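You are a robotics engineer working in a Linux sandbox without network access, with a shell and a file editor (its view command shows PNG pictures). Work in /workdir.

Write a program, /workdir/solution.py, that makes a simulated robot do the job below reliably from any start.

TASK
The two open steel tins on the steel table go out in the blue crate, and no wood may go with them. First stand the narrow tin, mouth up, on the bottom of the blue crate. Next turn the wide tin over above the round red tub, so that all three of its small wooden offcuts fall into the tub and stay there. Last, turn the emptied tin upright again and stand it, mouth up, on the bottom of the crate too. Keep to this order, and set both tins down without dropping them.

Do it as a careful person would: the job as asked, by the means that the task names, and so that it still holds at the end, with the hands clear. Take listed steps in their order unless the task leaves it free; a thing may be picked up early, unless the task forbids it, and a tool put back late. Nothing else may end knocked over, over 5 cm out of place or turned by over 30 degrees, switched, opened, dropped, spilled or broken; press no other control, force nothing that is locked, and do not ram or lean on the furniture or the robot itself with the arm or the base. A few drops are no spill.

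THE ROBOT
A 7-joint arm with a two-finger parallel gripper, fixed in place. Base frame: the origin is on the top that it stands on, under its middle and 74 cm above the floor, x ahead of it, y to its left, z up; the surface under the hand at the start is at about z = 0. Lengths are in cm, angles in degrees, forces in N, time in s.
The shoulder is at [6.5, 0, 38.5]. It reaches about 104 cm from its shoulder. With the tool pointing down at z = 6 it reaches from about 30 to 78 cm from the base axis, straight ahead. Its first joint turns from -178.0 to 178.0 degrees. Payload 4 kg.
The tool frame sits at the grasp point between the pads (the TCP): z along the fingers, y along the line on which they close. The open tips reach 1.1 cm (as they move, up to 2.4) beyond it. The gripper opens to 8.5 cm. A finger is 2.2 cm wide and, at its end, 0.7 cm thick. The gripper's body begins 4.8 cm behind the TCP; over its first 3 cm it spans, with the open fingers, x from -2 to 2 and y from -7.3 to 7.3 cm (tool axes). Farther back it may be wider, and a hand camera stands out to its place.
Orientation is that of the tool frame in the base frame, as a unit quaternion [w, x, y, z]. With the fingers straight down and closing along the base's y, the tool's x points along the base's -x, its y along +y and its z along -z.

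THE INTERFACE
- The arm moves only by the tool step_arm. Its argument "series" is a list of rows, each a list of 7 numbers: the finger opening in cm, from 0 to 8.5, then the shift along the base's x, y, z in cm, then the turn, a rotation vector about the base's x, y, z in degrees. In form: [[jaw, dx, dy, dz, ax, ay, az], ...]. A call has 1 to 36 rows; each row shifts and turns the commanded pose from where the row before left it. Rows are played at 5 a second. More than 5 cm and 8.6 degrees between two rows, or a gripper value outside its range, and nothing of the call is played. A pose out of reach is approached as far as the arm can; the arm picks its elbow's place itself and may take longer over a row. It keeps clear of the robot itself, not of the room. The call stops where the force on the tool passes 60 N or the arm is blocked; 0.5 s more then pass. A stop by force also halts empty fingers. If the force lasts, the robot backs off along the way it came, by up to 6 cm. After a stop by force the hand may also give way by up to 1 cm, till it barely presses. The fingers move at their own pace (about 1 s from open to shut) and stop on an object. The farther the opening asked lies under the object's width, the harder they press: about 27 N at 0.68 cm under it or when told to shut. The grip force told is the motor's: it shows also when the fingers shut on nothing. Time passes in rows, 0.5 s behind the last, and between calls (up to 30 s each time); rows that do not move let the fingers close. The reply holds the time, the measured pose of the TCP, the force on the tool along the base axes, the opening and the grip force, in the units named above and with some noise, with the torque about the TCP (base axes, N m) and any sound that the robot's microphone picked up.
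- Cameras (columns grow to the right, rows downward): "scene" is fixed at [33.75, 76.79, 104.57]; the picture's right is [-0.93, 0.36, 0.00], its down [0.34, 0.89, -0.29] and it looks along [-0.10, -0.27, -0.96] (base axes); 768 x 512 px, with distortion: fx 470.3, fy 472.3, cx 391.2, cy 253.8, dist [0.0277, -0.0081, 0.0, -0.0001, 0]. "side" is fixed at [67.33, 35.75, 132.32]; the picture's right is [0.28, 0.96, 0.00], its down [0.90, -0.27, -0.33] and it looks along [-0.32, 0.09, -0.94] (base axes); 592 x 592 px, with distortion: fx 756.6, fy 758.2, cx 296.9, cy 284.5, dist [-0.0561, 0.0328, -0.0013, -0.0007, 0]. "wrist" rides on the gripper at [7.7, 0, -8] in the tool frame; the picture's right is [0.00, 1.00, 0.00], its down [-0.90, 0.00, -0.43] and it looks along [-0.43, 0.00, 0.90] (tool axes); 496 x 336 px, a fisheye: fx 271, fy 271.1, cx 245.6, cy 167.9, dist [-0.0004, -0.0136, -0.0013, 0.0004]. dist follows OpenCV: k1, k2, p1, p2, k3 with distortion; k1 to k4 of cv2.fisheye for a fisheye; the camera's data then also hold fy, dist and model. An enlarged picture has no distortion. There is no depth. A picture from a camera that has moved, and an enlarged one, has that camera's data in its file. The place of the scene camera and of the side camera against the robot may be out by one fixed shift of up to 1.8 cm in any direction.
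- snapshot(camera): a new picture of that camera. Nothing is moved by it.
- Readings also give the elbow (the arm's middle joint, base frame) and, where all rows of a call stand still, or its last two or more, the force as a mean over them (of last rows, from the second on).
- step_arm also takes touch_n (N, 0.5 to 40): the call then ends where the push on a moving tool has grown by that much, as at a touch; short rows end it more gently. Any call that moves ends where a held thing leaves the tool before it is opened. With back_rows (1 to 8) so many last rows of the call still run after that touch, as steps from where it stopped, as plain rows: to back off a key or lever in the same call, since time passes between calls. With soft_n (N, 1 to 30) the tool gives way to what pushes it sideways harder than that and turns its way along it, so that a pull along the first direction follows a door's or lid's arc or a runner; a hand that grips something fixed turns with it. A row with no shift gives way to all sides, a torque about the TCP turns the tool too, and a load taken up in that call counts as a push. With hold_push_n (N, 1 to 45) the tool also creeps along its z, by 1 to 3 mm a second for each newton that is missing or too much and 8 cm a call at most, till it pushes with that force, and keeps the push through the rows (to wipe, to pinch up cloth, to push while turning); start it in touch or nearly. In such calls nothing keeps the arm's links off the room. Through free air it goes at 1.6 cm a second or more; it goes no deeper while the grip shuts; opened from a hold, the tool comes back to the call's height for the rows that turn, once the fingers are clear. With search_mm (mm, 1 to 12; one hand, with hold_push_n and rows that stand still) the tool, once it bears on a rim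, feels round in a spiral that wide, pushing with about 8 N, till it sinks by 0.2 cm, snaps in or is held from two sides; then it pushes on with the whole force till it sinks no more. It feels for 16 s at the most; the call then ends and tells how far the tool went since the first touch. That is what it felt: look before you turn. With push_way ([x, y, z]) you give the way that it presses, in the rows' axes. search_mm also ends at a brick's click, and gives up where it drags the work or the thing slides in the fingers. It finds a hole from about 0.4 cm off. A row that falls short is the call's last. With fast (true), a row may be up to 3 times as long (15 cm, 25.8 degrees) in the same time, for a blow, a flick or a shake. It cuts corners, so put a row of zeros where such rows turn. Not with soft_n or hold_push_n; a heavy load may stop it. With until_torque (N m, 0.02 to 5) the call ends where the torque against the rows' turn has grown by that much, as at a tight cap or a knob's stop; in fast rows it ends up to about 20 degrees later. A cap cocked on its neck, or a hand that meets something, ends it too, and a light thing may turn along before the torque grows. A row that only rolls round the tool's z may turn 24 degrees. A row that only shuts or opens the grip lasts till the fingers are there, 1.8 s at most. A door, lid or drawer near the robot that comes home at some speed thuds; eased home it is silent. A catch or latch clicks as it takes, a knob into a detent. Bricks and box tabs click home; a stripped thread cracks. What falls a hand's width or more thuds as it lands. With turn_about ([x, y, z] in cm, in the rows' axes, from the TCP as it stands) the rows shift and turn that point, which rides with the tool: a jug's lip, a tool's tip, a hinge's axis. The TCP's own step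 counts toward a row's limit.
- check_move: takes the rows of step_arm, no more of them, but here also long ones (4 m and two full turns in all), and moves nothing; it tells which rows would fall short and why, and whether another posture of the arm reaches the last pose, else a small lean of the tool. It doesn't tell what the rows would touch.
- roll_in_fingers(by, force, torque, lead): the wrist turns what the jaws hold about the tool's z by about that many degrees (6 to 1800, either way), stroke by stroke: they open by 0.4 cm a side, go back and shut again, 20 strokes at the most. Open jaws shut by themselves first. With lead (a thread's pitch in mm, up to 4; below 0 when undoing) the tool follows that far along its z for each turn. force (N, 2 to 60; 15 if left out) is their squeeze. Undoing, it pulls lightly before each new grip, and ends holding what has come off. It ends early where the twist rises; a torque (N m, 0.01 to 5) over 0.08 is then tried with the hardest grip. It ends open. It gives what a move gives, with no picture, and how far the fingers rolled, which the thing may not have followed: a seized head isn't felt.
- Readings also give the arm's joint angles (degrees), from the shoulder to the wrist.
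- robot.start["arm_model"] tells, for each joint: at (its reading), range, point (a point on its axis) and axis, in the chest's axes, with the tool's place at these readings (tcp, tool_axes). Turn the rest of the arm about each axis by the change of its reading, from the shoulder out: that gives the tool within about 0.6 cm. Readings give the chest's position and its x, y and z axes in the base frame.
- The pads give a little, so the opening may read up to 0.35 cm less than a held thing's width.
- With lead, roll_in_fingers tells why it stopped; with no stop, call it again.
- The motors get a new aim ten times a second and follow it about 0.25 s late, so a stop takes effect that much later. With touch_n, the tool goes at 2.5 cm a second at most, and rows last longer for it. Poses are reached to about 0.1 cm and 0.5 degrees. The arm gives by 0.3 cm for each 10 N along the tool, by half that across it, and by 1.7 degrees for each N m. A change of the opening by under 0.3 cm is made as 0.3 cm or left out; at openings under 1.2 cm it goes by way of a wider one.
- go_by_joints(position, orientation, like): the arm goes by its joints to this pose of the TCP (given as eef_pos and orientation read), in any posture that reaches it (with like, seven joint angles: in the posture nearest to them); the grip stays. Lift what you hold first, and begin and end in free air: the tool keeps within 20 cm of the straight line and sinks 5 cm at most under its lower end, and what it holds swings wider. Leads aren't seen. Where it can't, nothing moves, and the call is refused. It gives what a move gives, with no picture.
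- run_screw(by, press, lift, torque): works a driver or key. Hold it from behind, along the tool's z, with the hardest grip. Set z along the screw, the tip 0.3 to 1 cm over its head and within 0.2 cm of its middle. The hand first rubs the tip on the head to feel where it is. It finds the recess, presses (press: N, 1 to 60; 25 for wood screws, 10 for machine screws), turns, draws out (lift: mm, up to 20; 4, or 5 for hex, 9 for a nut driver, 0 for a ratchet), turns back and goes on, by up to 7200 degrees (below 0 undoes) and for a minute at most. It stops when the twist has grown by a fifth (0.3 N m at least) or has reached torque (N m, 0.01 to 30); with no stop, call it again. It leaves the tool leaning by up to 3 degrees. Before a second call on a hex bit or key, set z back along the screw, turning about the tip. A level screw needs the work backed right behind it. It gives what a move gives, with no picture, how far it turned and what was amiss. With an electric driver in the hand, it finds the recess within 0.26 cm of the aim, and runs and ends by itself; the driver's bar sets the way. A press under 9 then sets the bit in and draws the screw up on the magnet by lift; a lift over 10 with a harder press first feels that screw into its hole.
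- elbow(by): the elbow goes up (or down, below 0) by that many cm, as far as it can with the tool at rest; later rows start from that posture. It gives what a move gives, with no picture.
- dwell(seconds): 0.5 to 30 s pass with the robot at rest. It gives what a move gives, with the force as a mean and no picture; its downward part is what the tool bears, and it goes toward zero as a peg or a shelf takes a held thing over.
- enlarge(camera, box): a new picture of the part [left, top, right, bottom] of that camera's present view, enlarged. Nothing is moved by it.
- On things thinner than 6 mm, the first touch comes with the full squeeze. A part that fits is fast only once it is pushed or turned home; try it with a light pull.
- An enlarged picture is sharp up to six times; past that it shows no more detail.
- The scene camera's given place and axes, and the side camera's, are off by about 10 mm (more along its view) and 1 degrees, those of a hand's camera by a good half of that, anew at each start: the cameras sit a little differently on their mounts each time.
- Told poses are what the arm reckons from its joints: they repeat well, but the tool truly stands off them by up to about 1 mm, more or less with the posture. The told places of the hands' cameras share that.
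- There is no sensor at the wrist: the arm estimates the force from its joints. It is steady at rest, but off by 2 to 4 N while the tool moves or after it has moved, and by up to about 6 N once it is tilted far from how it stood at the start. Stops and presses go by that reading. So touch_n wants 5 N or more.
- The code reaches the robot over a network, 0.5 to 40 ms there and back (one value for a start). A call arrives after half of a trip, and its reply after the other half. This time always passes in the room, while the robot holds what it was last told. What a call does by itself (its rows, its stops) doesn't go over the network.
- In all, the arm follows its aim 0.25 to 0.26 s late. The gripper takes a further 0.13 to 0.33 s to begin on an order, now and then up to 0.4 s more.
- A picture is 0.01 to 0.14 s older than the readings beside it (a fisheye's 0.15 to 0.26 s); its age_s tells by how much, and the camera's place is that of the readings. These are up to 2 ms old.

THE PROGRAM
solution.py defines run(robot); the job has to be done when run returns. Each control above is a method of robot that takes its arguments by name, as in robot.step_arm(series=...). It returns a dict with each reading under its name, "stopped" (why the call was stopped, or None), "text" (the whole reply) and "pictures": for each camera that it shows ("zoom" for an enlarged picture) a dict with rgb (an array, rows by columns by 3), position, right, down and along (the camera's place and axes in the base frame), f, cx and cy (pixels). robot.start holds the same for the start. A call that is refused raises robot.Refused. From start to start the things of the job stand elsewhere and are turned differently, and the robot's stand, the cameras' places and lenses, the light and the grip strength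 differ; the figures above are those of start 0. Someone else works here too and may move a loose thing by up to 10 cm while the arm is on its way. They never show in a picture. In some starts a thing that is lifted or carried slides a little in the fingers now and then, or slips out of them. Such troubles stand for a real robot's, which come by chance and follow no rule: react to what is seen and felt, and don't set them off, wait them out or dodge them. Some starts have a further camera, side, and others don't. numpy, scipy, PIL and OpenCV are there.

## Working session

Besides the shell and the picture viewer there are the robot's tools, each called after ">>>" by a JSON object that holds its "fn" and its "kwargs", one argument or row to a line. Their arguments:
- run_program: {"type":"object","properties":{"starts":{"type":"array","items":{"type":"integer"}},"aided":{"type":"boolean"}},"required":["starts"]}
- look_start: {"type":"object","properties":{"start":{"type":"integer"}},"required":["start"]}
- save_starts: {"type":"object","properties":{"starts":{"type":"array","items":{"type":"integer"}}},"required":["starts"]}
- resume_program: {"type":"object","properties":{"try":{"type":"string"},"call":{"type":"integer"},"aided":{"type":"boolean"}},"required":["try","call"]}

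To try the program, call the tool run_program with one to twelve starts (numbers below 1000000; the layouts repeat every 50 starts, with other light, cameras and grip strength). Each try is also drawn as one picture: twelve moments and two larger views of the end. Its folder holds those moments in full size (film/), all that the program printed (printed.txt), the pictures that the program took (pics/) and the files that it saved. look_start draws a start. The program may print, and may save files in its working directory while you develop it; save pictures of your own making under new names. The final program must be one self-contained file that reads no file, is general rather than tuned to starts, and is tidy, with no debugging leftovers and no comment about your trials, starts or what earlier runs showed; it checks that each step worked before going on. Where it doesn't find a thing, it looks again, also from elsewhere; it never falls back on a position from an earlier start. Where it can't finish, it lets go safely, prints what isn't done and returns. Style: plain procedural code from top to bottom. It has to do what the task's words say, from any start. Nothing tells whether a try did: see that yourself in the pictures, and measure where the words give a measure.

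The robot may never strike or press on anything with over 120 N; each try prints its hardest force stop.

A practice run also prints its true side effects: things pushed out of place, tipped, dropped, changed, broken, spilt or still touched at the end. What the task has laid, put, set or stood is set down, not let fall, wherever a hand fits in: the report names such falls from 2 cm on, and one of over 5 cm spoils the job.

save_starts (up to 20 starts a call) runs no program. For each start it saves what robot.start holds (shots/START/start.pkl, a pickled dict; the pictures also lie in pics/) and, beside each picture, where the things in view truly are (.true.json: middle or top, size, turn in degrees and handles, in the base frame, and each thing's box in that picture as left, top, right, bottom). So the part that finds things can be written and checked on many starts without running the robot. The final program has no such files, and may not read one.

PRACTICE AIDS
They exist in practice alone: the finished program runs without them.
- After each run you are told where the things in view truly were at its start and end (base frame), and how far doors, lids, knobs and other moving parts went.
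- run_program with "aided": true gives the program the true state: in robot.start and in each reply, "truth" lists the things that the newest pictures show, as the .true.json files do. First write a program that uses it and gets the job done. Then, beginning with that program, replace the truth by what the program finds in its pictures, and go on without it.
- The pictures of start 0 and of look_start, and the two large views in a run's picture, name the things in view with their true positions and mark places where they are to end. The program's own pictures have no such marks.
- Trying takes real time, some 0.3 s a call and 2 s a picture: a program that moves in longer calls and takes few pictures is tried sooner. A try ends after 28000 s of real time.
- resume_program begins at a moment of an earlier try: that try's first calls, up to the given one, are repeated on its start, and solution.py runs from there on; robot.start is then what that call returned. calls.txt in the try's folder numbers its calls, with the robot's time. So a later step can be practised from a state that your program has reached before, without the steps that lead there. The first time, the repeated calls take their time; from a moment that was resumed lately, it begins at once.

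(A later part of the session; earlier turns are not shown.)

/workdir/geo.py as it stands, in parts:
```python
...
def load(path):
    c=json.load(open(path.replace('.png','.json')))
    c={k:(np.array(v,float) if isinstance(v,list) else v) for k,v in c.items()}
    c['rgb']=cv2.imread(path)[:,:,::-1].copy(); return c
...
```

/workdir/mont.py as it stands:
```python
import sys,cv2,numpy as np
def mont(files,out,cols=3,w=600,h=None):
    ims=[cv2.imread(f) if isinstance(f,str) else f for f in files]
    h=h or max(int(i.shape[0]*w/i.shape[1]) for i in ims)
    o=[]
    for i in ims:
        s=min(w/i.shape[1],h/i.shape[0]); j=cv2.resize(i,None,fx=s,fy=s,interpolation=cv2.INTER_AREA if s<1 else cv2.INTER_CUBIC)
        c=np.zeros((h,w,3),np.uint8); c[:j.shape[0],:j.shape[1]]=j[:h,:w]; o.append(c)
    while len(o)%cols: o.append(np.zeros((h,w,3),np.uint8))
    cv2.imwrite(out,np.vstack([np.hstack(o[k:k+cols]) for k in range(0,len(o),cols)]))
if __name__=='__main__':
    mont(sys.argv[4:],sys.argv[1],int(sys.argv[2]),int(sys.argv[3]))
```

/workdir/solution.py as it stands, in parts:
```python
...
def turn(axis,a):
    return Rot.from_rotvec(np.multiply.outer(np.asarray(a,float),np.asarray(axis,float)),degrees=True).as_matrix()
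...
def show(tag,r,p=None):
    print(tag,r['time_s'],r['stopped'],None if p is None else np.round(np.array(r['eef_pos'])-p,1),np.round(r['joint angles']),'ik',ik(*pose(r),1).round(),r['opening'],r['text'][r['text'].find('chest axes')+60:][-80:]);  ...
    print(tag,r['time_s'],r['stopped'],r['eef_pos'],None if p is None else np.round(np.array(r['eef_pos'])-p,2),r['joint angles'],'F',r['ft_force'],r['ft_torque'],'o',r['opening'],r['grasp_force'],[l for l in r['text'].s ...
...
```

>>> {"fn": "run_program", "kwargs": {
  "starts": [3],
  "aided": true
}}

```text
start 3: the program ran to its end; ended at 45 s after 26 calls; force stops 0; side effects: scrap tin is still touched; picture: runs/009_start3/film.png
truly, at the start (base frame, cm): screw tin middle [65.4, 40.8, 4.5], turned 145.0 degrees; good crate top [39.0, 42.0, 1.2], turned 0.0 degrees; offcut tin middle [70.5, 26.3, 3.8], turned -61.0 degrees; red kit tub middle [62.2, -5.8, 2.5], turned 121.0 degrees; beech offcut middle [68.4, 25.7, 1.1], turned -60.0 degrees; beech offcut middle [70.5, 26.3, 1.1], turned -60.0 degrees; beech offcut middle [72.6, 26.9, 1.1], turned -60.0 degrees; blue crate middle [39.0, 42.0, 8.5], turned 0.0 degrees
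truly, at the end (base frame, cm): screw tin middle [65.4, 40.8, 4.5], turned 145.0 degrees; good crate top [39.0, 42.0, 1.2], turned 0.0 degrees; offcut tin middle [55.2, -2.5, 14.3], turned -78.0 degrees; red kit tub middle [62.1, -6.0, 2.5], turned 121.0 degrees; beech offcut middle [63.8, -8.3, 1.3], turned -139.0 degrees; beech offcut middle [60.8, -5.4, 1.3], turned -76.0 degrees; beech offcut middle [63.1, -6.2, 2.4], turned -57.0 degrees
truly, parts that move: lane A step key slides from 0 (shut) to 5 (open) mm: -0 at the start, -0 to -0 on the way, -0 at the end; lane B step key slides from 0 (shut) to 5 (open) mm: -0 at the start, -0 to -0 on the way, -0 at the end; lane C step key slides from 0 (shut) to 5 (open) mm: -0 at the start, -0 to -0 on the way, -0 at the end; main switch turns from 0 (shut) to 90 (open) degrees: 90 at the start, 90 to 90 on the way, 90 at the end
rows 3.7 None [ 0. -0. -0.] [ -3.  20. -22.  95.   8.  67.  38.] ik [13. 18.  0. 96.  0. 66. 46.] 8.53 0]]
rows 6.0 None [-0.1  0.   0. ] [-12.  46. -39.  81. -10.  37.  65.] ik [  9.  40.   0.  83. -49.  47.  92.] 2.96 0]]
[  9.  40.   0.  83. -49.  47.  92.]
rows 7.8 None [ 0.1  0.  -0. ] [-13.  61. -40.  86.  -7.  21.  72.] ik [  9.  54.   0.  87. -67.  38. 115.] 2.96 0]]
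[  9.  54.   0.  87. -67.  38. 115.]
rows 11.5 None [-0.1 -0.   0.1] [-12.  71. -40.  85.  -4.  15.  76.] ik [  9.  62.   0.  86. -76.  35. 127.] 2.96 0]]
shut 13.0 None None [-12.  70. -39.  86.  -4.  14.  76.] ik [  9.  62.   0.  87. -78.  35. 129.] 0.67 0]]
rows 15.1 None [ 0.  -0.1 -0. ] [-13.  54. -40.  85.  -7.  28.  68.] ik [  9.  47.   0.  86. -58.  42. 104.] 0.67 0.0, 1.0]]
0 [51.1 -0.5 14.3] 14.3 [-26.  45.   0. 121. -81.  40. 157.]
30 [56.7  3.8 18.2] 13.3 [-20.  43.   0. 114. -80.  43. 101.]
60 [60.9  1.5 19.1] 10.6 [-28.  54.   0. 107. -86.  61.  81.]
90 [64.6 -3.3 16.1] 6.8 [-32.  64.   0.  93. -83.  68.  35.]
120 [65.3 -8.3 13.9] 6.8 [-39.  80.   0.  77. -85.  87.   5.]
150 [ 64.8 -11.   19. ] 15.2 [-39.  93.   0.  63. -95. 112. -12.]
rows 17.8 None [-0.   0.1  0. ] [-62.  47. -54. 118.  -8.  20.  85.] ik [-26.  33.   0. 119. -66.  44. 138.] 0.67 0]]
rows 25.5 None [ 0. -0. -0.] [-55.  73. -39.  92. -52.  39.  21.] ik [-32.  64.   0.  93. -83.  68.  35.] 0.67 0]]
rows 27.2 None [ 0.1 -0.1 -0.1] [-55.  76. -36.  87. -53.  47.  10.] ik [-35.  68.   0.  88. -82.  73.  21.] 0.67 0]]
100
rows 28.9 None [ 0.  0. -0.] [-56.  80. -34.  83. -55.  53.  -1.] ik [-37.  73.   0.  84. -83.  78.  10.] 0.67 0]]
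heard: thud
110
rows 30.3 None [-0.  0. -0.] [-58.  87. -34.  76. -55.  62.  -4.] ik [-39.  80.   0.  77. -85.  87.   5.] 0.67 0]]
120
rows 31.6 None [-0. -0. -0.] [-58.  94. -35.  69. -55.  71.  -8.] ik [-40.  88.   0.  70. -87.  95.   0.] 0.67 0]]
130
rows 33.7 None [-0.  -0.   0.1] [-58. 101. -40.  63. -58.  85. -18.] ik [-39.  93.   0.  64. -95. 112. -12.] 0.67 0]]
150
rows 41.4 None [7.1 4.1 4.4] [-52.  50. -47. 110. -35.  20.  53.] ik [-21.  39.   0. 111. -76.  47.  85.] 0.67 0]]
rows 44.9 None [ 0.1  0.1 -0. ] [-60.  52. -51. 119.  -6.  14.  86.] ik [-26.  39.   0. 120. -74.  41. 147.] 0.67 0]]
```

```bash
cd /workdir; cat runs/009_start3/log.txt | sed "s/'beech of', //g"; python3 mont.py pics/a.png 4 400 $(ls runs/009_start3/pics/*wrist.png | grep -v 000_ | tail -8)
```

```text
    [('offcut t', [70.5, 26.3, 3.8], 0), ([68.4, 25.7, 1.1], 0), ([70.5, 26.3, 1.1], 0), ([72.6, 26.9, 1.1], 0)]
    [('offcut t', [70.2, 26.2, 3.8], 0), ([68.1, 25.7, 1.1], 0), ([70.2, 26.2, 1.1], 0), ([72.3, 26.7, 1.1], 0)]
    [('offcut t', [70.2, 26.2, 18.5], 2), ([68.0, 25.8, 15.9], 2), ([70.1, 26.3, 15.9], 2), ([72.2, 26.8, 15.8], 2)]
    [('offcut t', [62.5, 0.7, 12.2], 92), ([60.9, 3.2, 13.0], 96), ([61.9, 3.2, 11.2], 96), ([62.6, 3.3, 9.4], 96)]
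    [('offcut t', [63.1, -0.4, 12.7], 101), ([61.2, -1.7, 11.4], 156), ([62.3, -0.2, 10.6], 157), ([63.0, 1.7, 10.4], 159)]
    [('offcut t', [63.5, -1.5, 13.2], 111), ([63.5, -8.2, 1.3], 90), ([61.1, -5.1, 1.3], 90), ([62.2, -2.2, 9.4], 150)]
    [('offcut t', [63.3, -2.7, 13.5], 121), ([63.8, -8.3, 1.3], 90), ([60.8, -5.4, 1.3], 90), ([63.1, -6.2, 2.4], 90)]
    [('offcut t', [63.1, -3.8, 13.5], 131), ([63.8, -8.3, 1.3], 90), ([60.8, -5.4, 1.3], 90), ([63.1, -6.2, 2.4], 90)]
    [('offcut t', [62.5, -6.0, 21.5], 151), ([63.8, -8.3, 1.3], 90), ([60.8, -5.4, 1.3], 90), ([63.1, -6.2, 2.4], 90)]
    [('offcut t', [55.2, -2.5, 14.3], 2), ([63.8, -8.3, 1.3], 90), ([60.8, -5.4, 1.3], 90), ([63.1, -6.2, 2.4], 90)]
    [('offcut t', [55.2, -2.5, 14.3], 2), ([63.8, -8.3, 1.3], 90), ([60.8, -5.4, 1.3], 90), ([63.1, -6.2, 2.4], 90)]
```

View /workdir/pics/a.png

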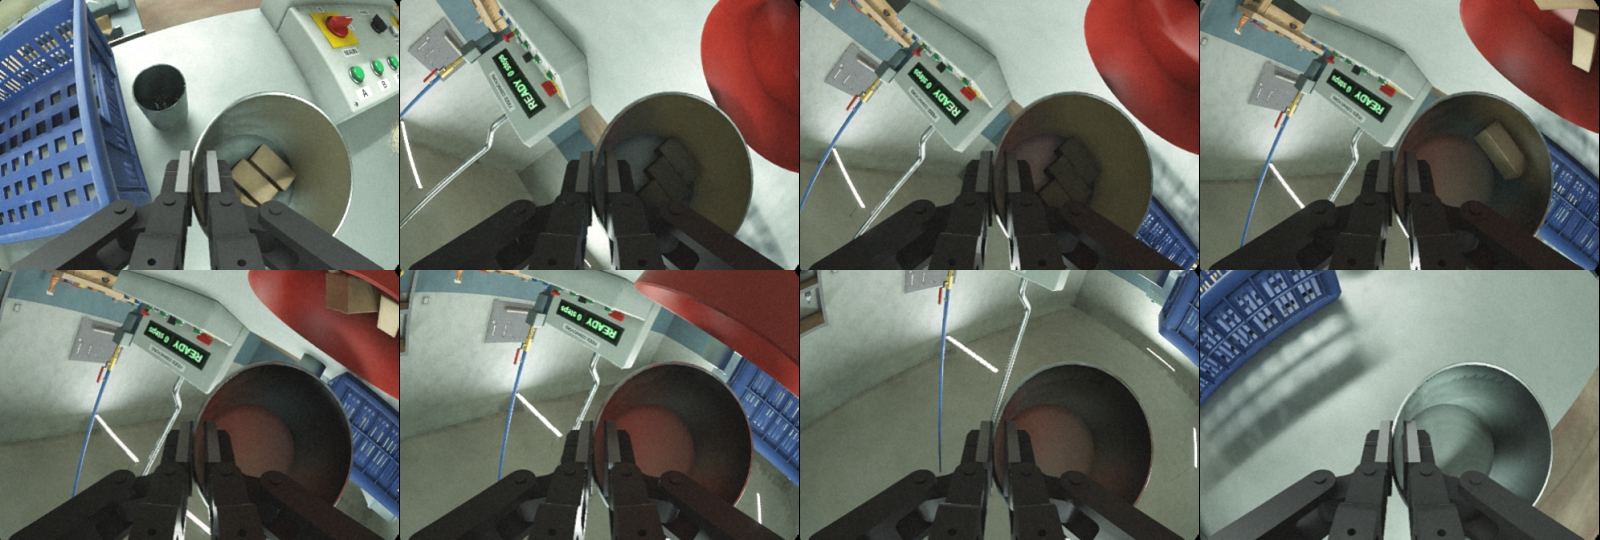

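```bash
cd /workdir; cat > iktest.py <<'E'
import numpy as np
from scipy.spatial.transform import Rotation as Rot
import solution as S
AX=np.array([[0,0,1],[0,1,0],[0,0,-1],[0,1,0],[0,0,-1],[0,1,0],[0,0,-1.]])
PT=np.array([[6,0,25.7],[6,-.54,38.5],[6,-1.175,59.54],[6,-.54,80.58],[6,.1,101.42],[6,.118,112.02],[6,.137,128.76],[6,.148,142.97]])
def fk(q):
    R=np.eye(3); p=PT[0].copy(); P=[];A=[]
    for j in range(7):
        P.append(p);A.append(R@AX[j]); R=R@S.turn(AX[j],q[j]); p=p+R@(PT[j+1]-PT[j])
    P=np.array(P);A=np.array(A)
    J=np.vstack([np.cross(A,p-P).T/100,A.T])
    return p,R@np.diag([-1,-1,1]),J
def sim(q,p1,R1,w,k=0,n=30,q0=None):
    q=np.array(q,float); p0,R0,_=fk(q); v=Rot.from_matrix(R1@R0.T).as_rotvec()
    for t in list(np.linspace(0,1,n+1)[1:])+[1,1]:
        p,R,J=fk(q); e=np.r_[(p0+(p1-p0)*t-p)/100,Rot.from_matrix(Rot.from_rotvec(v*t).as_matrix()@R0@R.T).as_rotvec()]
        Jw=J*w; Ji=(w[:,None]*Jw.T)@np.linalg.inv(Jw@Jw.T+1e-6*np.eye(6))
        q=q+np.degrees(Ji@e)
    return q
D=[([-21.61,26.21,-51.06,94.59,21.51,69.65,145.78],[-3,20,-22,95,8,67,38]),
([-3,20,-22,95,8,67,38],[-12,46,-39,81,-10,37,65]),
([-12,46,-39,81,-10,37,65],[-13,61,-40,86,-7,21,72]),
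([-13,61,-40,86,-7,21,72],[-12,71,-40,85,-4,15,76]),
([-13,54,-40,85,-7,28,68],[-62,47,-54,118,-8,20,85]),
([-58,87,-34,76,-55,62,-4],[-58,94,-35,69,-55,71,-8]),
([84.85,20.43,-2.97,82.26,1.1,77.42,92.14],[58.1,36.7,-1.0,101.1,0.8,42.4,120.5]),
([58.1,36.7,-1.0,101.1,0.8,42.4,120.5],[42.7,55.5,0.1,55.7,-0.1,69.0,137.4]),
([42.7,55.5,0.1,55.7,-0.1,69.0,137.4],[105.9,61.6,4.9,91.9,72.1,83.5,26.6]),
([84.85,20.43,-2.97,82.26,1.1,77.42,92.14],[93.1,37.9,6.2,101.9,74.9,65.6,36.7]),
([93.1,38.4,6.2,101.1,74.5,66.2,37.0],[88.2,38.3,-0.9,101.2,77.3,69.6,125.9]),
([87.7,6.9,5.7,125.0,56.1,42.4,-103.2],[79.3,40.6,-4.4,137.2,113.5,41.9,-175.2])]
for a,b in D:
    p,R,_=fk(b)
    if a[6]>145: # long turn
        pm,Rm,_=fk(a); a=sim(a,pm,S.turn(S.UP,-60)@Rm,np.ones(7)); 
    print(np.round(b),sim(a,p,R,np.ones(7)).round())
E
python3 iktest.py
```

```text
[ -3  20 -22  95   8  67  38] [ -3.  20. -22.  95.   8.  67.  38.]
[-12  46 -39  81 -10  37  65] [-12.  46. -39.  81.  -9.  37.  65.]
[-13  61 -40  86  -7  21  72] [-13.  61. -40.  86.  -8.  21.  73.]
[-12  71 -40  85  -4  15  76] [-12.  71. -40.  85.  -5.  15.  76.]
[-62  47 -54 118  -8  20  85] [-62.  47. -54. 118.  -7.  20.  84.]
[-58  94 -35  69 -55  71  -8] [-58.  94. -35.  69. -55.  71.  -8.]
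[ 58.  37.  -1. 101.   1.  42. 120.] [ 59.  37.   0. 101.  -0.  42. 121.]
[ 43.  56.   0.  56.  -0.  69. 137.] [ 42.  56.  -1.  56.   1.  69. 137.]
[106.  62.   5.  92.  72.  84.  27.] [134.  76.  56.  93.  31.  51.  54.]
[ 93.  38.   6. 102.  75.  66.  37.] [104.  39.  23. 102.  68.  57.  40.]
[ 88.  38.  -1. 101.  77.  70. 126.] [ 88.  38.  -1. 101.  77.  70. 126.]
[  79.   41.   -4.  137.  114.   42. -175.] [  86.   40.    5.  137.  117.   36. -179.]
```

```bash
mkdir -p /workdir/parts; cd /workdir; cat > parts/a_head.py <<'E'
"""Stand the narrow tin in the crate, empty the wide tin into the tub, stand it in the crate too.

Lengths are in cm and angles in degrees, in the robot's base frame.  A pose is a position and a
rotation matrix; a route is an array of each.  All that is known is kept in one dict, `job`.
"""
import cv2
import numpy as np
from scipy.optimize import least_squares
from scipy.spatial.transform import Rotation

UP = np.array([0.0, 0.0, 1.0])

# Sizes of the things.
RADIUS = {"narrow": 3.5, "wide": 5.0, "tub": 6.2}
HEIGHT = {"narrow": 9.0, "wide": 7.5, "tub": 5.1, "crate": 17.0}
CRATE_OUTSIDE = np.array([20.0, 15.0])
CRATE_INSIDE = np.array([18.1, 13.1])
CRATE_FLOOR = 1.2
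# Key desk, display and conduit of the control panel as boxes (low corner, high corner).  Their
# frame has its origin under the first green key and its x along the row of keys.
PANEL_BOXES = [((-4.5, -5, -50), (39.5, 15, 10.5)), ((-2, 5, -50), (39.5, 15, 14)),
               ((-4.5, 15, -50), (39.5, 23, 27)), ((6, 16, 0), (17, 36, 300))]
# The robot's own plate, column and camera post.
STAND_BOXES = [((-12, -20, -50), (12.5, 20, 10)), ((1, -5, 0), (11, 5, 44)), ((-9, 11, 0), (-3, 18, 300))]

CARRY_Z = 30.0          # height of the TCP at which a held tin clears the crate
AMPLE = 3.0             # slack beyond which a route is no better
LEAST = 0.6             # slack under which a route is not taken

E
cat > parts/b_plan.py <<'E'

# ---------------------------------------------------------------- geometry

def spin(angle):
    """Rotation about the vertical."""
    return Rotation.from_rotvec(np.multiply.outer(angle, UP), degrees=True).as_matrix()


def wrap(angle):
    return (angle + 180.0) % 360.0 - 180.0


def bearing(v):
    return np.degrees(np.arctan2(v[..., 1], v[..., 0]))


def rotvec(R):
    return Rotation.from_matrix(R.reshape(-1, 3, 3)).as_rotvec().reshape(R.shape[:-1])


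def rotmat(v):
    return Rotation.from_rotvec(v.reshape(-1, 3)).as_matrix().reshape(v.shape + (3,))


def transposed(R):
    return np.swapaxes(R, -1, -2)


def leaning(heading, lean):
    """Tool pointing down, its tips swung by `lean` towards `heading`, the camera on the upper side."""
    return spin(heading) @ rotmat(np.array([0.0, np.radians(-lean), 0.0])) @ np.diag([1.0, -1.0, -1.0])


def heading_of(R):
    return bearing(R[..., 1]) + 90.0


def placed(frame, points):
    """Points of a thing that stands at frame = (x, y, turn), in the base frame."""
    return points @ spin(frame[2]).T + [frame[0], frame[1], 0.0]


def within(frame, points):
    """Points of the base frame, in the frame of a thing that stands at (x, y, turn)."""
    return (points - [frame[0], frame[1], 0.0]) @ spin(frame[2])


def circle(radius, z, count):
    a = np.arange(count) * 2 * np.pi / count
    return np.column_stack([radius * np.cos(a), radius * np.sin(a), np.full(count, z)])


# ---------------------------------------------------------------- model of the arm

def read_arm(start):
    """The arm's joint points and axes with all joints at zero."""
    model = start["arm_model"]
    chest = np.array(start["chest axes"], float)
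    points = np.array(model["point"] + [model["tcp"]]) @ chest + start["chest position"]
    axes = np.array(model["axis"]) @ chest
    axes /= np.linalg.norm(axes, axis=1, keepdims=True)
    tool = (np.array(model["tool_axes"]) @ chest).T
    for j, angle in enumerate(model["at"]):
        R = rotmat(-np.radians(angle) * axes[j])
        points[j + 1:] = (points[j + 1:] - points[j]) @ R.T + points[j]
        axes[j + 1:] = axes[j + 1:] @ R.T
        tool = R @ tool
    length = lambda a, b: np.linalg.norm(points[a] - points[b])
    return {"points": points, "axes": axes, "tool": tool, "range": np.array(model["range"]),
            "skew": np.array([np.cross(np.eye(3), a) for a in axes]),
            "shoulder": np.append(points[0, :2], points[1, 2]),
            "reach": length(1, 3) + length(3, 5), "hand": length(5, 7)}


def forward(arm, q):
    """Joint points (the last is the TCP), joint axes and tool rotation for rows of joint angles."""
    sin, cos = np.sin(np.radians(q))[..., None, None], np.cos(np.radians(q))[..., None, None]
    turns = np.eye(3) + sin * arm["skew"] + (1 - cos) * (arm["skew"] @ arm["skew"])
    points, axes, R = [np.tile(arm["points"][0], (len(q), 1))], [], np.eye(3)
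    for j in range(7):
        R = R @ turns[:, j]
        axes.append(R @ arm["axes"][j])
        points.append(points[j] + R @ (arm["points"][j + 1] - arm["points"][j]))
    return np.stack(points, 1), np.stack(axes, 1), R @ arm["tool"]


def follow(arm, q, P, R):
    """Joint angles and joint points along routes, taken with the least joint motion as the arm does."""
    angles, places = [], []
    points, axes, tool = forward(arm, q)
    for k in range(P.shape[1]):
        J = np.concatenate([np.cross(axes, points[:, 7:] - points[:, :7]) / 100, axes], 2)
        turn = np.cross(transposed(tool), transposed(R[:, k])).sum(1) / 2
        error = np.concatenate([(P[:, k] - points[:, 7]) / 100, turn], 1)
        step = J @ np.linalg.solve(transposed(J) @ J + 2e-5 * np.eye(6), error[..., None])
        q = q + np.degrees(step[..., 0])
        points, axes, tool = forward(arm, q)
        angles.append(q)
        places.append(points)
    return np.stack(angles, 1), np.stack(places, 1)


def hand_balls(opening):
    """Balls (x, y, z, radius) in the tool frame that cover the hand and its camera."""
    half = opening / 2
    tip = np.sqrt(5.75 ** 2 - (half - 0.57) ** 2) - 3.3
    knuckle = np.array([0, half + 1.7, tip - 4.7, 1.5])
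    link = np.array([0, 5.0 + 0.12 * opening, -6.3 - 0.24 * opening, 1.4])
    side = np.array([(0, half + 0.4, tip - 0.9, 1.2), (0, half + 0.4, tip - 2.7, 1.2), knuckle,
                     (knuckle + link) / 2, link, (0, 2.2, -7, 2.2), (5.7, 2.8, -15.3, 2.3)])
    middle = [(0, 0, z, 4.0) for z in (-11.5, -14, -16.5, -19, -21.5, -24)]
    middle += [(0, 0, -27.5, 5.0), (0, 0, -31, 5.8), (-4, 0, -10.2, 2.7), (8.1, 0, -10, 2.6), (5.7, 0, -15.3, 2.3)]
    return np.vstack([side, side * [1, -1, 1, 1], middle])


# ---------------------------------------------------------------- room around the hand

def box_distance(points, low, high):
    d = np.maximum(np.subtract(low, points), np.subtract(points, high))
    outside = np.maximum(d, 0)
    return np.sqrt(np.einsum("...i,...i", outside, outside))


def free_space(world, points, ignore=()):
    """Distance from points to the nearest known thing."""
    d = np.full(points.shape[:-1], np.inf) if "table" in ignore else points[..., 2].copy()
    local = np.abs(within(world["crate"], points))
    inward = np.minimum(CRATE_INSIDE[0] - local[..., 0], CRATE_INSIDE[1] - local[..., 1])
    outward = np.hypot(np.maximum(local[..., 0] - CRATE_OUTSIDE[0], 0), np.maximum(local[..., 1] - CRATE_OUTSIDE[1], 0))
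    d = np.minimum(d, np.hypot(np.maximum(inward, outward), np.maximum(points[..., 2] - HEIGHT["crate"], 0)))
    for name in RADIUS:
        if name in world and name not in ignore:
            x, y, foot = world[name]
            across = np.hypot(points[..., 0] - x, points[..., 1] - y) - RADIUS[name]
            d = np.minimum(d, np.hypot(np.maximum(across, 0), np.maximum(points[..., 2] - foot - HEIGHT[name], 0)))
    if "panel" in world:
        local = within(world["panel"], points)
        for low, high in PANEL_BOXES:
            d = np.minimum(d, box_distance(local, low, high))
    return d


def pose_slack(job, P, R, grip, held):
    """How far poses keep the hand, and the tin if it is held, from things and from the end of reach."""
    arm, world = job["arm"], job["world"]
    balls = hand_balls(grip["open"])
    centres = P[..., None, :] + balls[:, :3] @ transposed(R)
    slack = (free_space(world, centres, [grip["tin"]]) - balls[:, 3]).min(-1)
    if held:
        rings = np.vstack([circle(RADIUS[grip["tin"]], -f * HEIGHT[grip["tin"]], 12) for f in (0, 1)])
        rings = P[..., None, :] + (grip["rim"] + rings @ grip["axes"].T) @ transposed(R)
        slack = np.minimum(slack, free_space(world, rings, [grip["tin"], "table"]).min(-1) + 0.5)
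    stretch = np.linalg.norm(P - arm["hand"] * R[..., 2] - arm["shoulder"], axis=-1)
    return np.minimum(slack, np.minimum(1.5 * (arm["reach"] - stretch), (stretch - 24) / 2))


def arm_slack(job, q, P, R):
    """How far the joints and the arm's links stay from their limits along routes; also the joint angles."""
    arm = job["arm"]
    angles, points = follow(arm, q, P, R)
    margin = np.minimum(angles - arm["range"][:, 0], arm["range"][:, 1] - angles) / 5
    slack = np.minimum(margin.min(-1), (points[:, :, 3, 2] - 24) / 4)
    slack = np.minimum(slack, 5 - 2 * np.linalg.norm(points[:, :, 7] - P, axis=-1))
    along = np.linspace(0, 1, 6)[:, None]
    forearm = points[:, ::2, None, 3] * (1 - along) + points[:, ::2, None, 5] * along
    upper = points[:, ::2, None, 3] * (1 - along * 0.6) + points[:, ::2, None, 1] * along * 0.6
    links = np.concatenate([forearm, upper[:, :, 1:]], 2)
    room = free_space(job["world"], links)
    for low, high in STAND_BOXES:
        room = np.minimum(room, box_distance(links, low, high))
    return np.minimum(slack.min(1), room.min((1, 2)) - 5.5), angles


# ---------------------------------------------------------------- routes

def shares(distance, angle):
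    """Fractions that cut a move into steps that one row can make."""
    count = int(max(np.max(distance) / 3.0, np.max(angle) / 6.0)) + 1
    return np.arange(1, count + 1) / count


def straight(P0, R0, P1, R1):
    """Straight routes between rows of poses."""
    turn = rotvec(R1 @ transposed(R0))
    t = shares(np.linalg.norm(P1 - P0, axis=1), np.degrees(np.linalg.norm(turn, axis=1)))[:, None]
    return P0[:, None] + (P1 - P0)[:, None] * t, rotmat(turn[:, None] * t) @ R0[:, None]


def swing(arm, q, P0, R0, P1, R1):
    """Routes that swing round the base and turn the hand the way that its last joint allows."""
    V0, V1 = P0 - arm["shoulder"], P1 - arm["shoulder"]
    r0, r1 = np.hypot(V0[:, 0], V0[:, 1]), np.hypot(V1[:, 0], V1[:, 1])
    b0, b1, h0, h1 = bearing(V0), bearing(V1), heading_of(R0), heading_of(R1)
    twist = q[:, 4] + q[:, 6]
    turn = b1 - b0 + wrap(h1 - b1) - (twist + wrap(h0 - b0 - twist))
    own0 = spin(-h0) @ R0
    tip = rotvec(spin(-h1) @ R1 @ transposed(own0))
    arc = np.radians(b1 - b0) * np.maximum(r0, r1)
    t = shares(np.sqrt(arc ** 2 + (r1 - r0) ** 2 + (P1 - P0)[:, 2] ** 2), np.hypot(turn, np.degrees(np.linalg.norm(tip, axis=1))))
    mix = lambda a, b: a[:, None] + (b - a)[:, None] * t
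    r, b = mix(r0, r1), np.radians(mix(b0, b1))
    P = np.stack([r * np.cos(b), r * np.sin(b), mix(V0[:, 2], V1[:, 2])], -1) + arm["shoulder"]
    return P, rotmat(np.radians(mix(h0, h0 + turn))[..., None] * UP) @ rotmat(tip[:, None] * t[:, None]) @ own0[:, None]


def joined(*routes):
    return np.concatenate([r[0] for r in routes], 1), np.concatenate([r[1] for r in routes], 1)


def transfer(arm, q, P0, R0, P1, R1, height):
    """Routes that rise to `height`, swing across and come down."""
    A, B = P0.copy(), P1.copy()
    A[:, 2], B[:, 2] = np.maximum(P0[:, 2], height), np.maximum(P1[:, 2], height)
    return joined(straight(P0, R0, A, R0), swing(arm, q, A, R0, B, R1), straight(B, R1, P1, R1))


def extend(job, plans, goals, grip, held, heights=(CARRY_Z,), keep=4):
    """Extends plans by one more stage and keeps the best.

    `goals` are alternative routes (P, R, worth) for the stage; each is reached by a transfer.
    """
    GP, GR, worth = goals
    own = pose_slack(job, GP, GR, grip, held).min(1)
    usable = np.flatnonzero(own > LEAST)
    if not plans or not len(usable):
        return []
    usable = usable[np.argsort(-(np.minimum(own, AMPLE) + worth)[usable], kind="stable")[:30]]
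    i, g, height = (a.ravel() for a in np.meshgrid(np.arange(len(plans)), usable, heights))
    q, P0, R0 = (np.array([plan[key] for plan in plans])[i] for key in ("q", "P", "R"))
    way = transfer(job["arm"], q, P0, R0, GP[g, 0], GR[g, 0], height)
    P, R = joined(way, (GP[g], GR[g]))
    slack, angles = arm_slack(job, q, P, R)
    at_start = pose_slack(job, P0, R0, grip, held)
    on_way = pose_slack(job, way[0][:, ::2], way[1][:, ::2], grip, held).min(1)
    slack = np.minimum(np.minimum(slack, own[g]), np.where(on_way > at_start - 0.3, AMPLE, on_way))
    slack = np.minimum(slack, np.array([plan["slack"] for plan in plans])[i])
    travel = np.linalg.norm(np.diff(angles, axis=1), axis=2).sum(1)
    merit = np.array([plan["merit"] for plan in plans])[i] + worth[g] - travel / 1000 - height / 200
    order = [n for n in np.argsort(-(slack + merit))[:keep] if slack[n] > LEAST]
    return [{"q": angles[n, -1], "P": P[n, -1], "R": R[n, -1], "slack": slack[n], "merit": merit[n],
             "stages": plans[i[n]]["stages"] + [{"goal": (GP[g[n]], GR[g[n]]), "height": height[n]}]} for n in order]


def from_here(job):
    P, R = tool_pose(job)
    return [{"q": np.array(job["reading"]["joint angles"], float), "P": P, "R": R, "slack": AMPLE, "merit": 0.0, "stages": []}]


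# ---------------------------------------------------------------- grips and goals

HEADINGS = np.arange(-180.0, 180.0, 12.0)


def make_grip(tin, side, lean):
    """A way to hold a tin: round its outside (side 0), or by its wall on either side of the hand (1, -1).

    "rim" is the middle of the tin's mouth and "axes" the tin's own frame, both in the tool frame.
    """
    axes = leaning(0.0, lean).T
    if side == 0:
        return {"tin": tin, "open": 8.5, "width": 2 * RADIUS[tin], "axes": axes, "rim": axes @ [0, 0, 2.2]}
    depth = 1.4 * (np.cos(np.radians(lean)) - np.sin(np.radians(lean))) - 0.15
    rim = [np.sin(np.radians(lean)), side * (RADIUS[tin] - 0.2), depth]
    return {"tin": tin, "open": 0.6 * RADIUS[tin] + 0.3, "width": 0.7, "axes": axes, "rim": axes @ rim}


def grips_for(tin):
    """The grips for a tin, the preferred ones first.  The wide tin needs a leaning hand to be poured."""
    if tin == "wide":
        return [[make_grip(tin, side, lean) for side in (1, -1)] for lean in (40, 34, 46, 28)]
    round_it = [[make_grip(tin, 0, lean)] for lean in (15, 25, 5, 35, 45, 52, 58, 64)]
    return round_it + [[make_grip(tin, side, lean) for side in (1, -1)] for lean in (10, 25, 35, 45)]


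def upright_poses(grip, foot, heading):
    """Poses of the hand that have the gripped tin upright with its foot at `foot`."""
    R = spin(heading) @ grip["axes"].T
    return foot + UP * HEIGHT[grip["tin"]] - R @ grip["rim"], R


def pick_goals(job, grip, headings=HEADINGS):
    P, R = upright_poses(grip, job["world"][grip["tin"]], headings)
    return P[:, None], R[:, None], np.zeros(len(P))


def pour_goals(job, grip, headings=HEADINGS):
    """Routes that roll the tin over with the pinched wall upward and its lowest lip just above the tub."""
    tilt = np.concatenate([np.arange(0.0, 90, 5), np.arange(90.0, 132, 3), np.arange(132.0, 153, 4)])
    t = np.radians(tilt)[:, None]
    side = np.sign((grip["axes"].T @ grip["rim"])[1])
    high = np.radians(np.interp(tilt, [0, 50, 95, 150], [80, 80, 40, 25]))
    rising = np.column_stack([-np.cos(high), -side * np.sin(high), np.zeros(len(tilt))])
    tin = rotmat(np.cross(rising, UP) * t)
    tin = spin(-bearing(tin @ grip["axes"][2])) @ tin
    R = tin @ grip["axes"].T
    lip = R @ grip["rim"] - RADIUS["wide"] * np.einsum("kij,kj->ki", tin, rising)
    outward = np.einsum("kij,kj->ki", tin, UP * np.sin(t) - rising * np.cos(t))
    P = -2.5 * outward - lip
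    P[:, 2] += HEIGHT["tub"] + 1.6 + HEIGHT["wide"] * np.maximum(np.cos(t[:, 0]), 0)
    balls = hand_balls(grip["open"])
    centres = P[:, None] + balls[:, :3] @ transposed(R)
    over_tub = np.hypot(centres[..., 0], centres[..., 1]) < RADIUS["tub"] + balls[:, 3] + 2
    lift = (balls[:, 3] + 2.6 + HEIGHT["tub"] * over_tub - centres[..., 2]).max(1)
    P[:, 2] += np.maximum.accumulate(np.maximum(lift, 0))
    turns = spin(headings)[:, None]
    return job["world"]["tub"] + (turns @ P[..., None])[..., 0], turns @ R, np.zeros(len(headings))


def there_and_back(goals):
    P, R, worth = goals
    return np.concatenate([P, P[:, -2::-1] + UP], 1), np.concatenate([R, R[:, -2::-1]], 1), worth


def place_goals(job, grip):
    """For each heading a spot on the crate's bottom; the narrow tin leaves the middle to the wide one."""
    room = CRATE_INSIDE - RADIUS[grip["tin"]] - 1.5
    x, y = np.meshgrid(np.linspace(-room[0], room[0], 17), np.linspace(-room[1], room[1], 11))
    spots = placed(job["world"]["crate"], np.column_stack([x.ravel(), y.ravel(), np.full(x.size, CRATE_FLOOR)]))
    P, R = upright_poses(grip, spots[:, None], HEADINGS)
    slack = pose_slack(job, P, R, grip, True)
    worth = np.hypot(x, y).ravel() / 15 if grip["tin"] == "narrow" else np.zeros(x.size)
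    best = np.argmax(np.minimum(slack, AMPLE) + 0.02 * slack + worth[:, None], 0)
    return P[best, np.arange(len(HEADINGS))][:, None], R[:, None], worth[best]


def plan_carry(job, plans, grip):
    """Extends plans that end with a tin in the hand to the end of that tin's errand."""
    if plans and grip["tin"] == "wide" and not job["poured"]:
        plans = extend(job, plans, there_and_back(pour_goals(job, grip)), grip, True, (17.0, CARRY_Z))
    return plans and extend(job, plans, place_goals(job, grip), grip, True)


def plan_errand(job, tin):
    """Chooses a grip with which the tin's whole errand can be done; returns it and its plan."""
    best, best_score = None, -np.inf
    for rank, grips in enumerate(grips_for(tin)):
        for grip in grips:
            plans = plan_carry(job, extend(job, from_here(job), pick_goals(job, grip), grip, False), grip)
            score = plans[0]["slack"] + 0.3 * plans[0]["merit"] - 0.05 * rank if plans else -np.inf
            if score > best_score:
                best, best_score = (grip, plans[0]), score
        if best and best[1]["slack"] > 2.2:
            break
    return best

E
cat > parts/c_base.py <<'E'

def tool_pose(job):
    w, x, y, z = job["reading"]["orientation"]
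    return np.array(job["reading"]["eef_pos"], float), Rotation.from_quat([x, y, z, w]).as_matrix()
E
cat > truthworld.py <<'E'
import pickle,json,glob,numpy as np
def load_start(i):
    s=pickle.load(open(f'/workdir/shots/{i}/start.pkl','rb'))
    T={}
    for f in glob.glob(f'/workdir/shots/{i}/pics/*.true.json'):
        for t in json.load(open(f))['things']: T.setdefault(t['name'],t)
    w={k:np.array(T[n]['centre'][:2]+[0.]) for k,n in(('narrow','screw tin'),('wide','offcut tin'),('tub','red kit tub'))}
    w['crate']=np.array(T['good crate']['top'][:2]+[T['good crate']['yaw']])
    return s,w,T
E
cat > plantest.py <<'E'
import sys,time,numpy as np
from truthworld import *
exec(open('parts/a_head.py').read()+open('parts/b_plan.py').read()+open('parts/c_base.py').read())
PAN={0:(34,19.5,-90),39:(34,19.5,-90),14:(37.8,-10.2,-135),16:(37.8,-10.2,-135),17:(37.8,-10.2,-135),29:(37.8,-10.2,-135),31:(37.8,-10.2,-135)}
def setq(job,q):
    pts,_,R=forward(job['arm'],q[None]); x,y,z,w=Rotation.from_matrix(R[0]).as_quat()
    job['reading']={'joint angles':q,'eef_pos':pts[0,7],'orientation':[w,x,y,z]}
def desc(job,g,p):
    lean=np.degrees(np.arccos(-g['axes'][2,2])); side=(g['axes'].T@g['rim'])[1]
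    return 'lean %2.0f side %2.0f slack %.1f d='%(lean,np.sign(round(side)),p['slack'])+','.join('%4.0f/%2.0f'%(wrap(heading_of(s['goal'][1][0])-bearing(s['goal'][0][0]-job['arm']['shoulder'])),s['height']) for s in p['stages'])
if __name__=='__main__':
  for i in map(int,sys.argv[1:]):
    s,w,T=load_start(i)
    if i in PAN: w['panel']=np.array(PAN[i])
    job={'arm':read_arm(s),'world':w,'reading':s,'poured':False}
    out='%2d'%i
    for tin in('narrow','wide'):
        t=time.time(); b=plan_errand(job,tin)
        if not b: out+=' NONE'; break
        g,p=b; out+=' | '+desc(job,g,p)+' %.1fs'%(time.time()-t)
        w[tin]=p['P']+p['R']@g['rim']-UP*HEIGHT[tin]; setq(job,p['q'])
    print(out,p['q'].round(),flush=True)
E
(python3 plantest.py $(seq 0 19) > /tmp/p1.txt 2>&1 & python3 plantest.py $(seq 20 39) > /tmp/p2.txt 2>&1; wait); cat /tmp/p1.txt /tmp/p2.txt
```

```text
 0 | lean 15 side  0 slack 3.0 d= -33/30, -31/30 0.1s NONE [ 82.  72.  32.  51. -28.  51. -22.]
 1 | lean 35 side  0 slack 3.0 d=   4/30, 104/30 0.1s | lean 34 side -1 slack 1.7 d= -72/30,  47/30,  57/30 0.6s [ -5.  61. -37. 107.  -8.  13.  90.]
 2 | lean 35 side  0 slack 2.7 d= -28/30, -25/30 0.1s | lean 46 side -1 slack 2.1 d=  27/30,  78/17,  76/30 0.8s [  5.  81. -61. 101.  31.  35.  80.]
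 3 | lean 10 side  1 slack 2.6 d=  28/30,  74/30 0.1s | lean 40 side  1 slack 2.1 d=  41/30,  -6/17,  43/30 1.1s [  9.  66. -41. 104. -28.   3. 100.]
 4 | lean 25 side  1 slack 3.0 d=  19/30,  48/30 0.4s | lean 46 side -1 slack 1.0 d=  33/30,  69/17,  60/30 0.4s [ -4.  81. -59.  88.  27.  27.  69.]
 5 | lean 35 side  0 slack 2.6 d=  18/30,  96/30 0.1s | lean 46 side -1 slack 1.1 d=  14/30,  84/17,  69/30 0.7s [  9.  69. -34.  87. -24.  36. 116.]
 6 | lean 25 side  0 slack 3.0 d=  27/30,  73/30 0.1s | lean 40 side -1 slack 2.1 d=  51/30,  71/17,  59/30 0.8s [  6.  70. -43.  88.   1.  25.  85.]
 7 | lean 45 side  1 slack 3.0 d=   1/30,  47/30 0.3s | lean 46 side -1 slack 2.1 d=  11/30,  92/17,  53/30 0.8s [ -3.  75. -48.  88.   0.  19.  85.]
 8 | lean 45 side  1 slack 2.7 d=   3/30, 125/30 0.4s NONE [ 28.  72. -23.  62.  -7.  83. 140.]
 9 | lean 35 side  0 slack 2.9 d=  10/30,  96/30 0.1s | lean 46 side -1 slack 2.0 d= 136/30,  68/17,  69/30 0.8s [ 12.  67. -27.  87. -35.  39. 124.]
10 | lean 25 side  1 slack 1.4 d=  26/30, -18/30 0.1s NONE [-121.  -60. -151.   83.  -41.   22.   11.]
11 | lean 25 side  0 slack 2.4 d=  41/30,  73/30 0.2s | lean 46 side -1 slack 1.9 d=  19/30,  74/17,  70/30 0.7s [ 10.  69. -31.  84. -28.  40. 119.]
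12 | lean 25 side  0 slack 2.6 d=  30/30,  78/30 0.1s | lean 40 side -1 slack 2.1 d=  28/30,  28/17,  66/30 0.6s [ -1.  59. -25. 111. -49.  25. 142.]
13 | lean 25 side  0 slack 3.0 d=   8/30,  73/30 0.1s | lean 40 side  1 slack 2.1 d=  77/30,   1/17,  15/30 1.1s [ 16.  62. -34. 106. -21. -20.  58.]
14 | lean 15 side  0 slack 3.0 d= 115/30,  71/30 0.1s | lean 46 side -1 slack 1.7 d= -84/30, -10/30, -15/30 0.8s [ 42.  76.  26.  54. -15.  10. -19.]
15 | lean 45 side  0 slack 2.6 d= -23/30, -98/30 0.1s | lean 46 side  1 slack 1.9 d= -58/30,  82/17,  92/30 0.4s [ 28.  61.   3.  92. 132. -64. -24.]
16 | lean 15 side  0 slack 3.0 d=  55/30,  -3/30 0.1s | lean 40 side -1 slack 0.9 d= -75/30, -16/30, -10/30 0.7s [ 35.  82.  40.  38. -46.  29.   4.]
17 | lean 25 side  0 slack 3.0 d= -98/30, -36/30 0.2s | lean 34 side  1 slack 2.1 d= -94/30, -68/17,  -7/30 1.4s [ 20.  76.  -2.  41.  14.  30. -18.]
18 | lean 25 side  1 slack 3.0 d=  -1/30,  28/30 0.4s | lean 46 side -1 slack 1.9 d=  42/30,  45/30,  56/30 0.7s [-17.  72. -48. 109.  -6.  10.  99.]
19 | lean 15 side  0 slack 3.0 d=  52/30,  41/30 0.1s | lean 46 side -1 slack 1.7 d=  72/30,  43/30,  62/30 0.6s [-25.  69. -44. 112. -18.  15. 117.]
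20 | lean 35 side  1 slack 2.6 d=  40/30, 112/30 0.1s | lean 46 side -1 slack 1.3 d=  26/30,  72/17,  73/30 0.6s [ 11.  64. -19.  92. -44.  43. 137.]
21 | lean 35 side  0 slack 2.9 d=  31/30,  51/30 0.1s | lean 46 side -1 slack 1.8 d=  54/30,  55/17,  63/30 0.7s [-25.  72. -48. 125.   8.   8.  99.]
22 | lean 52 side  0 slack 1.7 d=  15/30,  63/30 0.2s | lean 46 side -1 slack 1.1 d=  66/30,  74/30,  73/30 0.4s [ -1.  65. -21.  89. -41.  44. 133.]
23 | lean 35 side  0 slack 2.6 d=   9/30,  96/30 0.1s | lean 46 side -1 slack 1.9 d=  44/30,  69/17,  69/30 0.6s [ 16.  65. -20.  87. -44.  42. 131.]
24 | lean 15 side  0 slack 3.0 d= -47/30, -10/30 0.1s | lean 40 side  1 slack 2.1 d= -56/30,  91/17,  99/30 1.0s [ 61.  60. -15.  94. 154. -52. -38.]
25 | lean 25 side  0 slack 2.4 d= -13/30, -73/30 0.1s NONE [ 72.  67.  55.  99. -44.  36. -52.]
26 | lean 25 side  0 slack 3.0 d=  -3/30,  73/30 0.1s | lean 40 side -1 slack 1.4 d= -71/30, -14/17,   0/30 0.6s [ 40.  53.   7. 132.   6. -45.  -8.]
27 | lean 35 side  0 slack 2.5 d= -24/30, -18/30 0.1s | lean 46 side -1 slack 1.8 d=  -9/30, 106/17,  81/30 0.5s [-16.  82. -62. 106.  35.  38.  82.]
28 | lean 25 side  0 slack 3.0 d=  23/30, 139/30 0.1s | lean 40 side -1 slack 2.0 d=  17/30, 100/17,  81/30 1.2s [  3.  75. -57. 104.  30.  35.  83.]
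29 | lean 15 side  0 slack 3.0 d=-137/30, -37/30 0.2s | lean 40 side  1 slack 2.1 d= -90/30, -49/30, -19/30 1.1s [ 25.  72.   2.  55.  43.  21. -61.]
30 | lean 35 side  0 slack 2.8 d=   6/30,  96/30 0.1s | lean 40 side  1 slack 2.1 d=  32/30,   2/17,  50/30 1.0s [ 14.  64. -26.  87. -41.  23. 109.]
31 | lean 25 side  0 slack 2.4 d=   1/30, -12/30 0.2s | lean 40 side  1 slack 2.1 d= -20/30,  93/17,  16/30 1.4s [  26.   82.   38.   37.  105.  -39. -125.]
32 | lean 35 side  0 slack 2.7 d=   9/30,  96/30 0.1s NONE [ 34.  64. -15.  78. -22.  56. 129.]
33 | lean 45 side  0 slack 2.6 d=  -5/30, 101/30 0.1s | lean 46 side -1 slack 1.9 d=  58/30,  39/17,  41/30 1.0s [ -1.  74. -51. 115. -19.  -9. 101.]
34 | lean 25 side  0 slack 2.5 d=  26/30,  62/30 0.1s NONE [ 36.  54. -11.  99. -36.  27. 110.]
35 | lean 15 side  0 slack 2.8 d=   2/30, 154/30 0.1s NONE [ 28.  53. -10.  93.   3.  48. 155.]
36 | lean 45 side  0 slack 3.0 d=  14/30,  54/30 0.1s | lean 40 side -1 slack 2.1 d= 105/30, -12/30, -71/30 0.9s [  89.   64.   44.  109.    1.   23. -101.]
37 | lean 35 side  0 slack 2.4 d=  22/30,  69/30 0.1s NONE [ 23.  60. -16.  90. -38.  36. 121.]
38 | lean 15 side  0 slack 2.8 d= -57/30,-102/30 0.1s | lean 46 side  1 slack 2.1 d=  15/30,  85/17, 102/30 0.8s [  2.  62.  -5.  92. 144. -62. -26.]
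39 | lean 45 side  1 slack 2.6 d= 118/30,  44/30 1.4s | lean 46 side -1 slack 1.7 d=  -1/30,  43/17,  25/30 1.2s [ 59.  85. -21.  30. -17.  30.  54.]
```

```bash
cd /workdir; cat > dbg.py <<'E'
from plantest import *
import plantest as M
for i in map(int,sys.argv[1:]):
    s,w,T=load_start(i)
    if i in PAN: w['panel']=np.array(PAN[i])
    job={'arm':read_arm(s),'world':w,'reading':s,'poured':False}
    g,p=plan_errand(job,'narrow')
    w['narrow']=p['P']+p['R']@g['rim']-UP*9; setq(job,p['q'])
    print(i,p['q'].round())
    for grips in grips_for('wide')[:3]:
        for g in grips:
            a=extend(job,from_here(job),pick_goals(job,g),g,False)
            pg=there_and_back(pour_goals(job,g))
            b=extend(job,a,pg,g,True,(17.,30.))
            c=extend(job,b,place_goals(job,g),g,True)
            print('  ',[desc(job,g,x[0])+str(x[0]['q'].round()) if x else None for x in (a,b,c)][-1 if c else -2 if b else 0], (pose_slack(job,pg[0],pg[1],g,True).min(1)>LEAST).sum())
E
python3 dbg.py 0 8 25 32 35
```

```text
0 [ 82.  72.  32.  51. -28.  51. -22.]
   lean 40 side  1 slack 3.0 d=  83/30[ 28.  62. -17.  92. -34.  45. 135.] 0
   lean 40 side -1 slack 3.0 d=  81/30[ 22.  58. -18. 111. -41.  35. 149.] 9
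   lean 34 side  1 slack 3.0 d=  61/30[ 24.  57. -21. 109. -53.  20. 136.] 1
   lean 34 side -1 slack 3.0 d=  81/30[ 27.  55. -15. 113. -42.  30. 147.] 9
   lean 46 side  1 slack 3.0 d=  94/30[ 28.  68. -19.  80. -26.  59. 136.] 0
   lean 46 side -1 slack 3.0 d= 122/30[ 29.  68. -17.  80. -13.  70. 148.] 8
8 [ 28.  72. -23.  62.  -7.  83. 140.]
   lean 40 side  1 slack 3.0 d= 109/30[ -2.  70. -15.  67. -19.  70. 136.] 14
   lean 40 side -1 slack 3.0 d= 139/30[ -3.  70. -16.  68.  -5.  78. 151.] 10
   lean 34 side  1 slack 3.0 d= 109/30[  0.  66. -14.  72. -17.  63. 134.] 15
   lean 34 side -1 slack 3.0 d= 139/30[ -2.  65. -15.  75.  -3.  70. 150.] 12
   lean 46 side  1 slack 3.0 d= 109/30[ -4.  74. -16.  62. -21.  76. 137.] 12
   lean 46 side -1 slack 3.0 d= 126/30[ -8.  71. -16.  71. -12.  77. 148.] 10
25 [ 72.  67.  55.  99. -44.  36. -52.]
   lean 40 side  1 slack 3.0 d= -62/30[ 45.  88.  67.  40. -33.  58. -71.] 3
   lean 40 side -1 slack 3.0 d=  42/30[ -0.  72. -13.  59. -40.  33.  90.] 0
   lean 34 side  1 slack 2.8 d= -62/30[ 42.  87.  64.  38. -35.  61. -67.] 3
   lean 34 side -1 slack 3.0 d=  55/30[  4.  76.  -1.  45. -39.  52.  90.] 0
   lean 46 side  1 slack 3.0 d= -50/30[ 52.  87.  65.  58. -33.  37. -59.] 4
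   lean 46 side -1 slack 3.0 d= -42/30[ 48.  89.  64.  42. -32.  39. -55.] 0
32 [ 34.  64. -15.  78. -22.  56. 129.]
   lean 40 side  1 slack 2.7 d=  44/30[  4.  79.  -1.  40. -46.  46.  85.] 13
   lean 40 side -1 slack 2.7 d=  51/30[  5.  72.  -5.  57. -49.  44. 101.] 10
   lean 34 side  1 slack 2.7 d=  32/30[ 10.  74.   6.  49. -45.  38.  70.] 14
   lean 34 side -1 slack 2.7 d=  51/30[  9.  72.  -1.  54. -43.  46.  92.] 11
   lean 46 side  1 slack 2.7 d=  44/30[  1.  79.  -5.  45. -53.  43.  95.] 12
   lean 46 side -1 slack 2.7 d=  64/30[  0.  79.  -7.  44. -46.  59. 108.] 10
35 [ 28.  53. -10.  93.   3.  48. 155.]
   lean 40 side  1 slack 3.0 d=  39/30[ -2.  80.  -1.  38. -45.  43.  78.] 4
   lean 40 side -1 slack 3.0 d=  59/30[ -2.  79.  -4.  42. -43.  56.  98.] 2
   lean 34 side  1 slack 3.0 d=  27/30[  4.  75.   8.  46. -44.  37.  63.] 4
   lean 34 side -1 slack 3.0 d=  59/30[  1.  78.  -0.  39. -39.  58.  91.] 1
   lean 46 side  1 slack 3.0 d=  39/30[ -5.  79.  -6.  44. -52.  39.  91.] 5
   lean 46 side -1 slack 3.0 d=  59/30[ -5.  80.  -7.  43. -48.  56. 105.] 3
```

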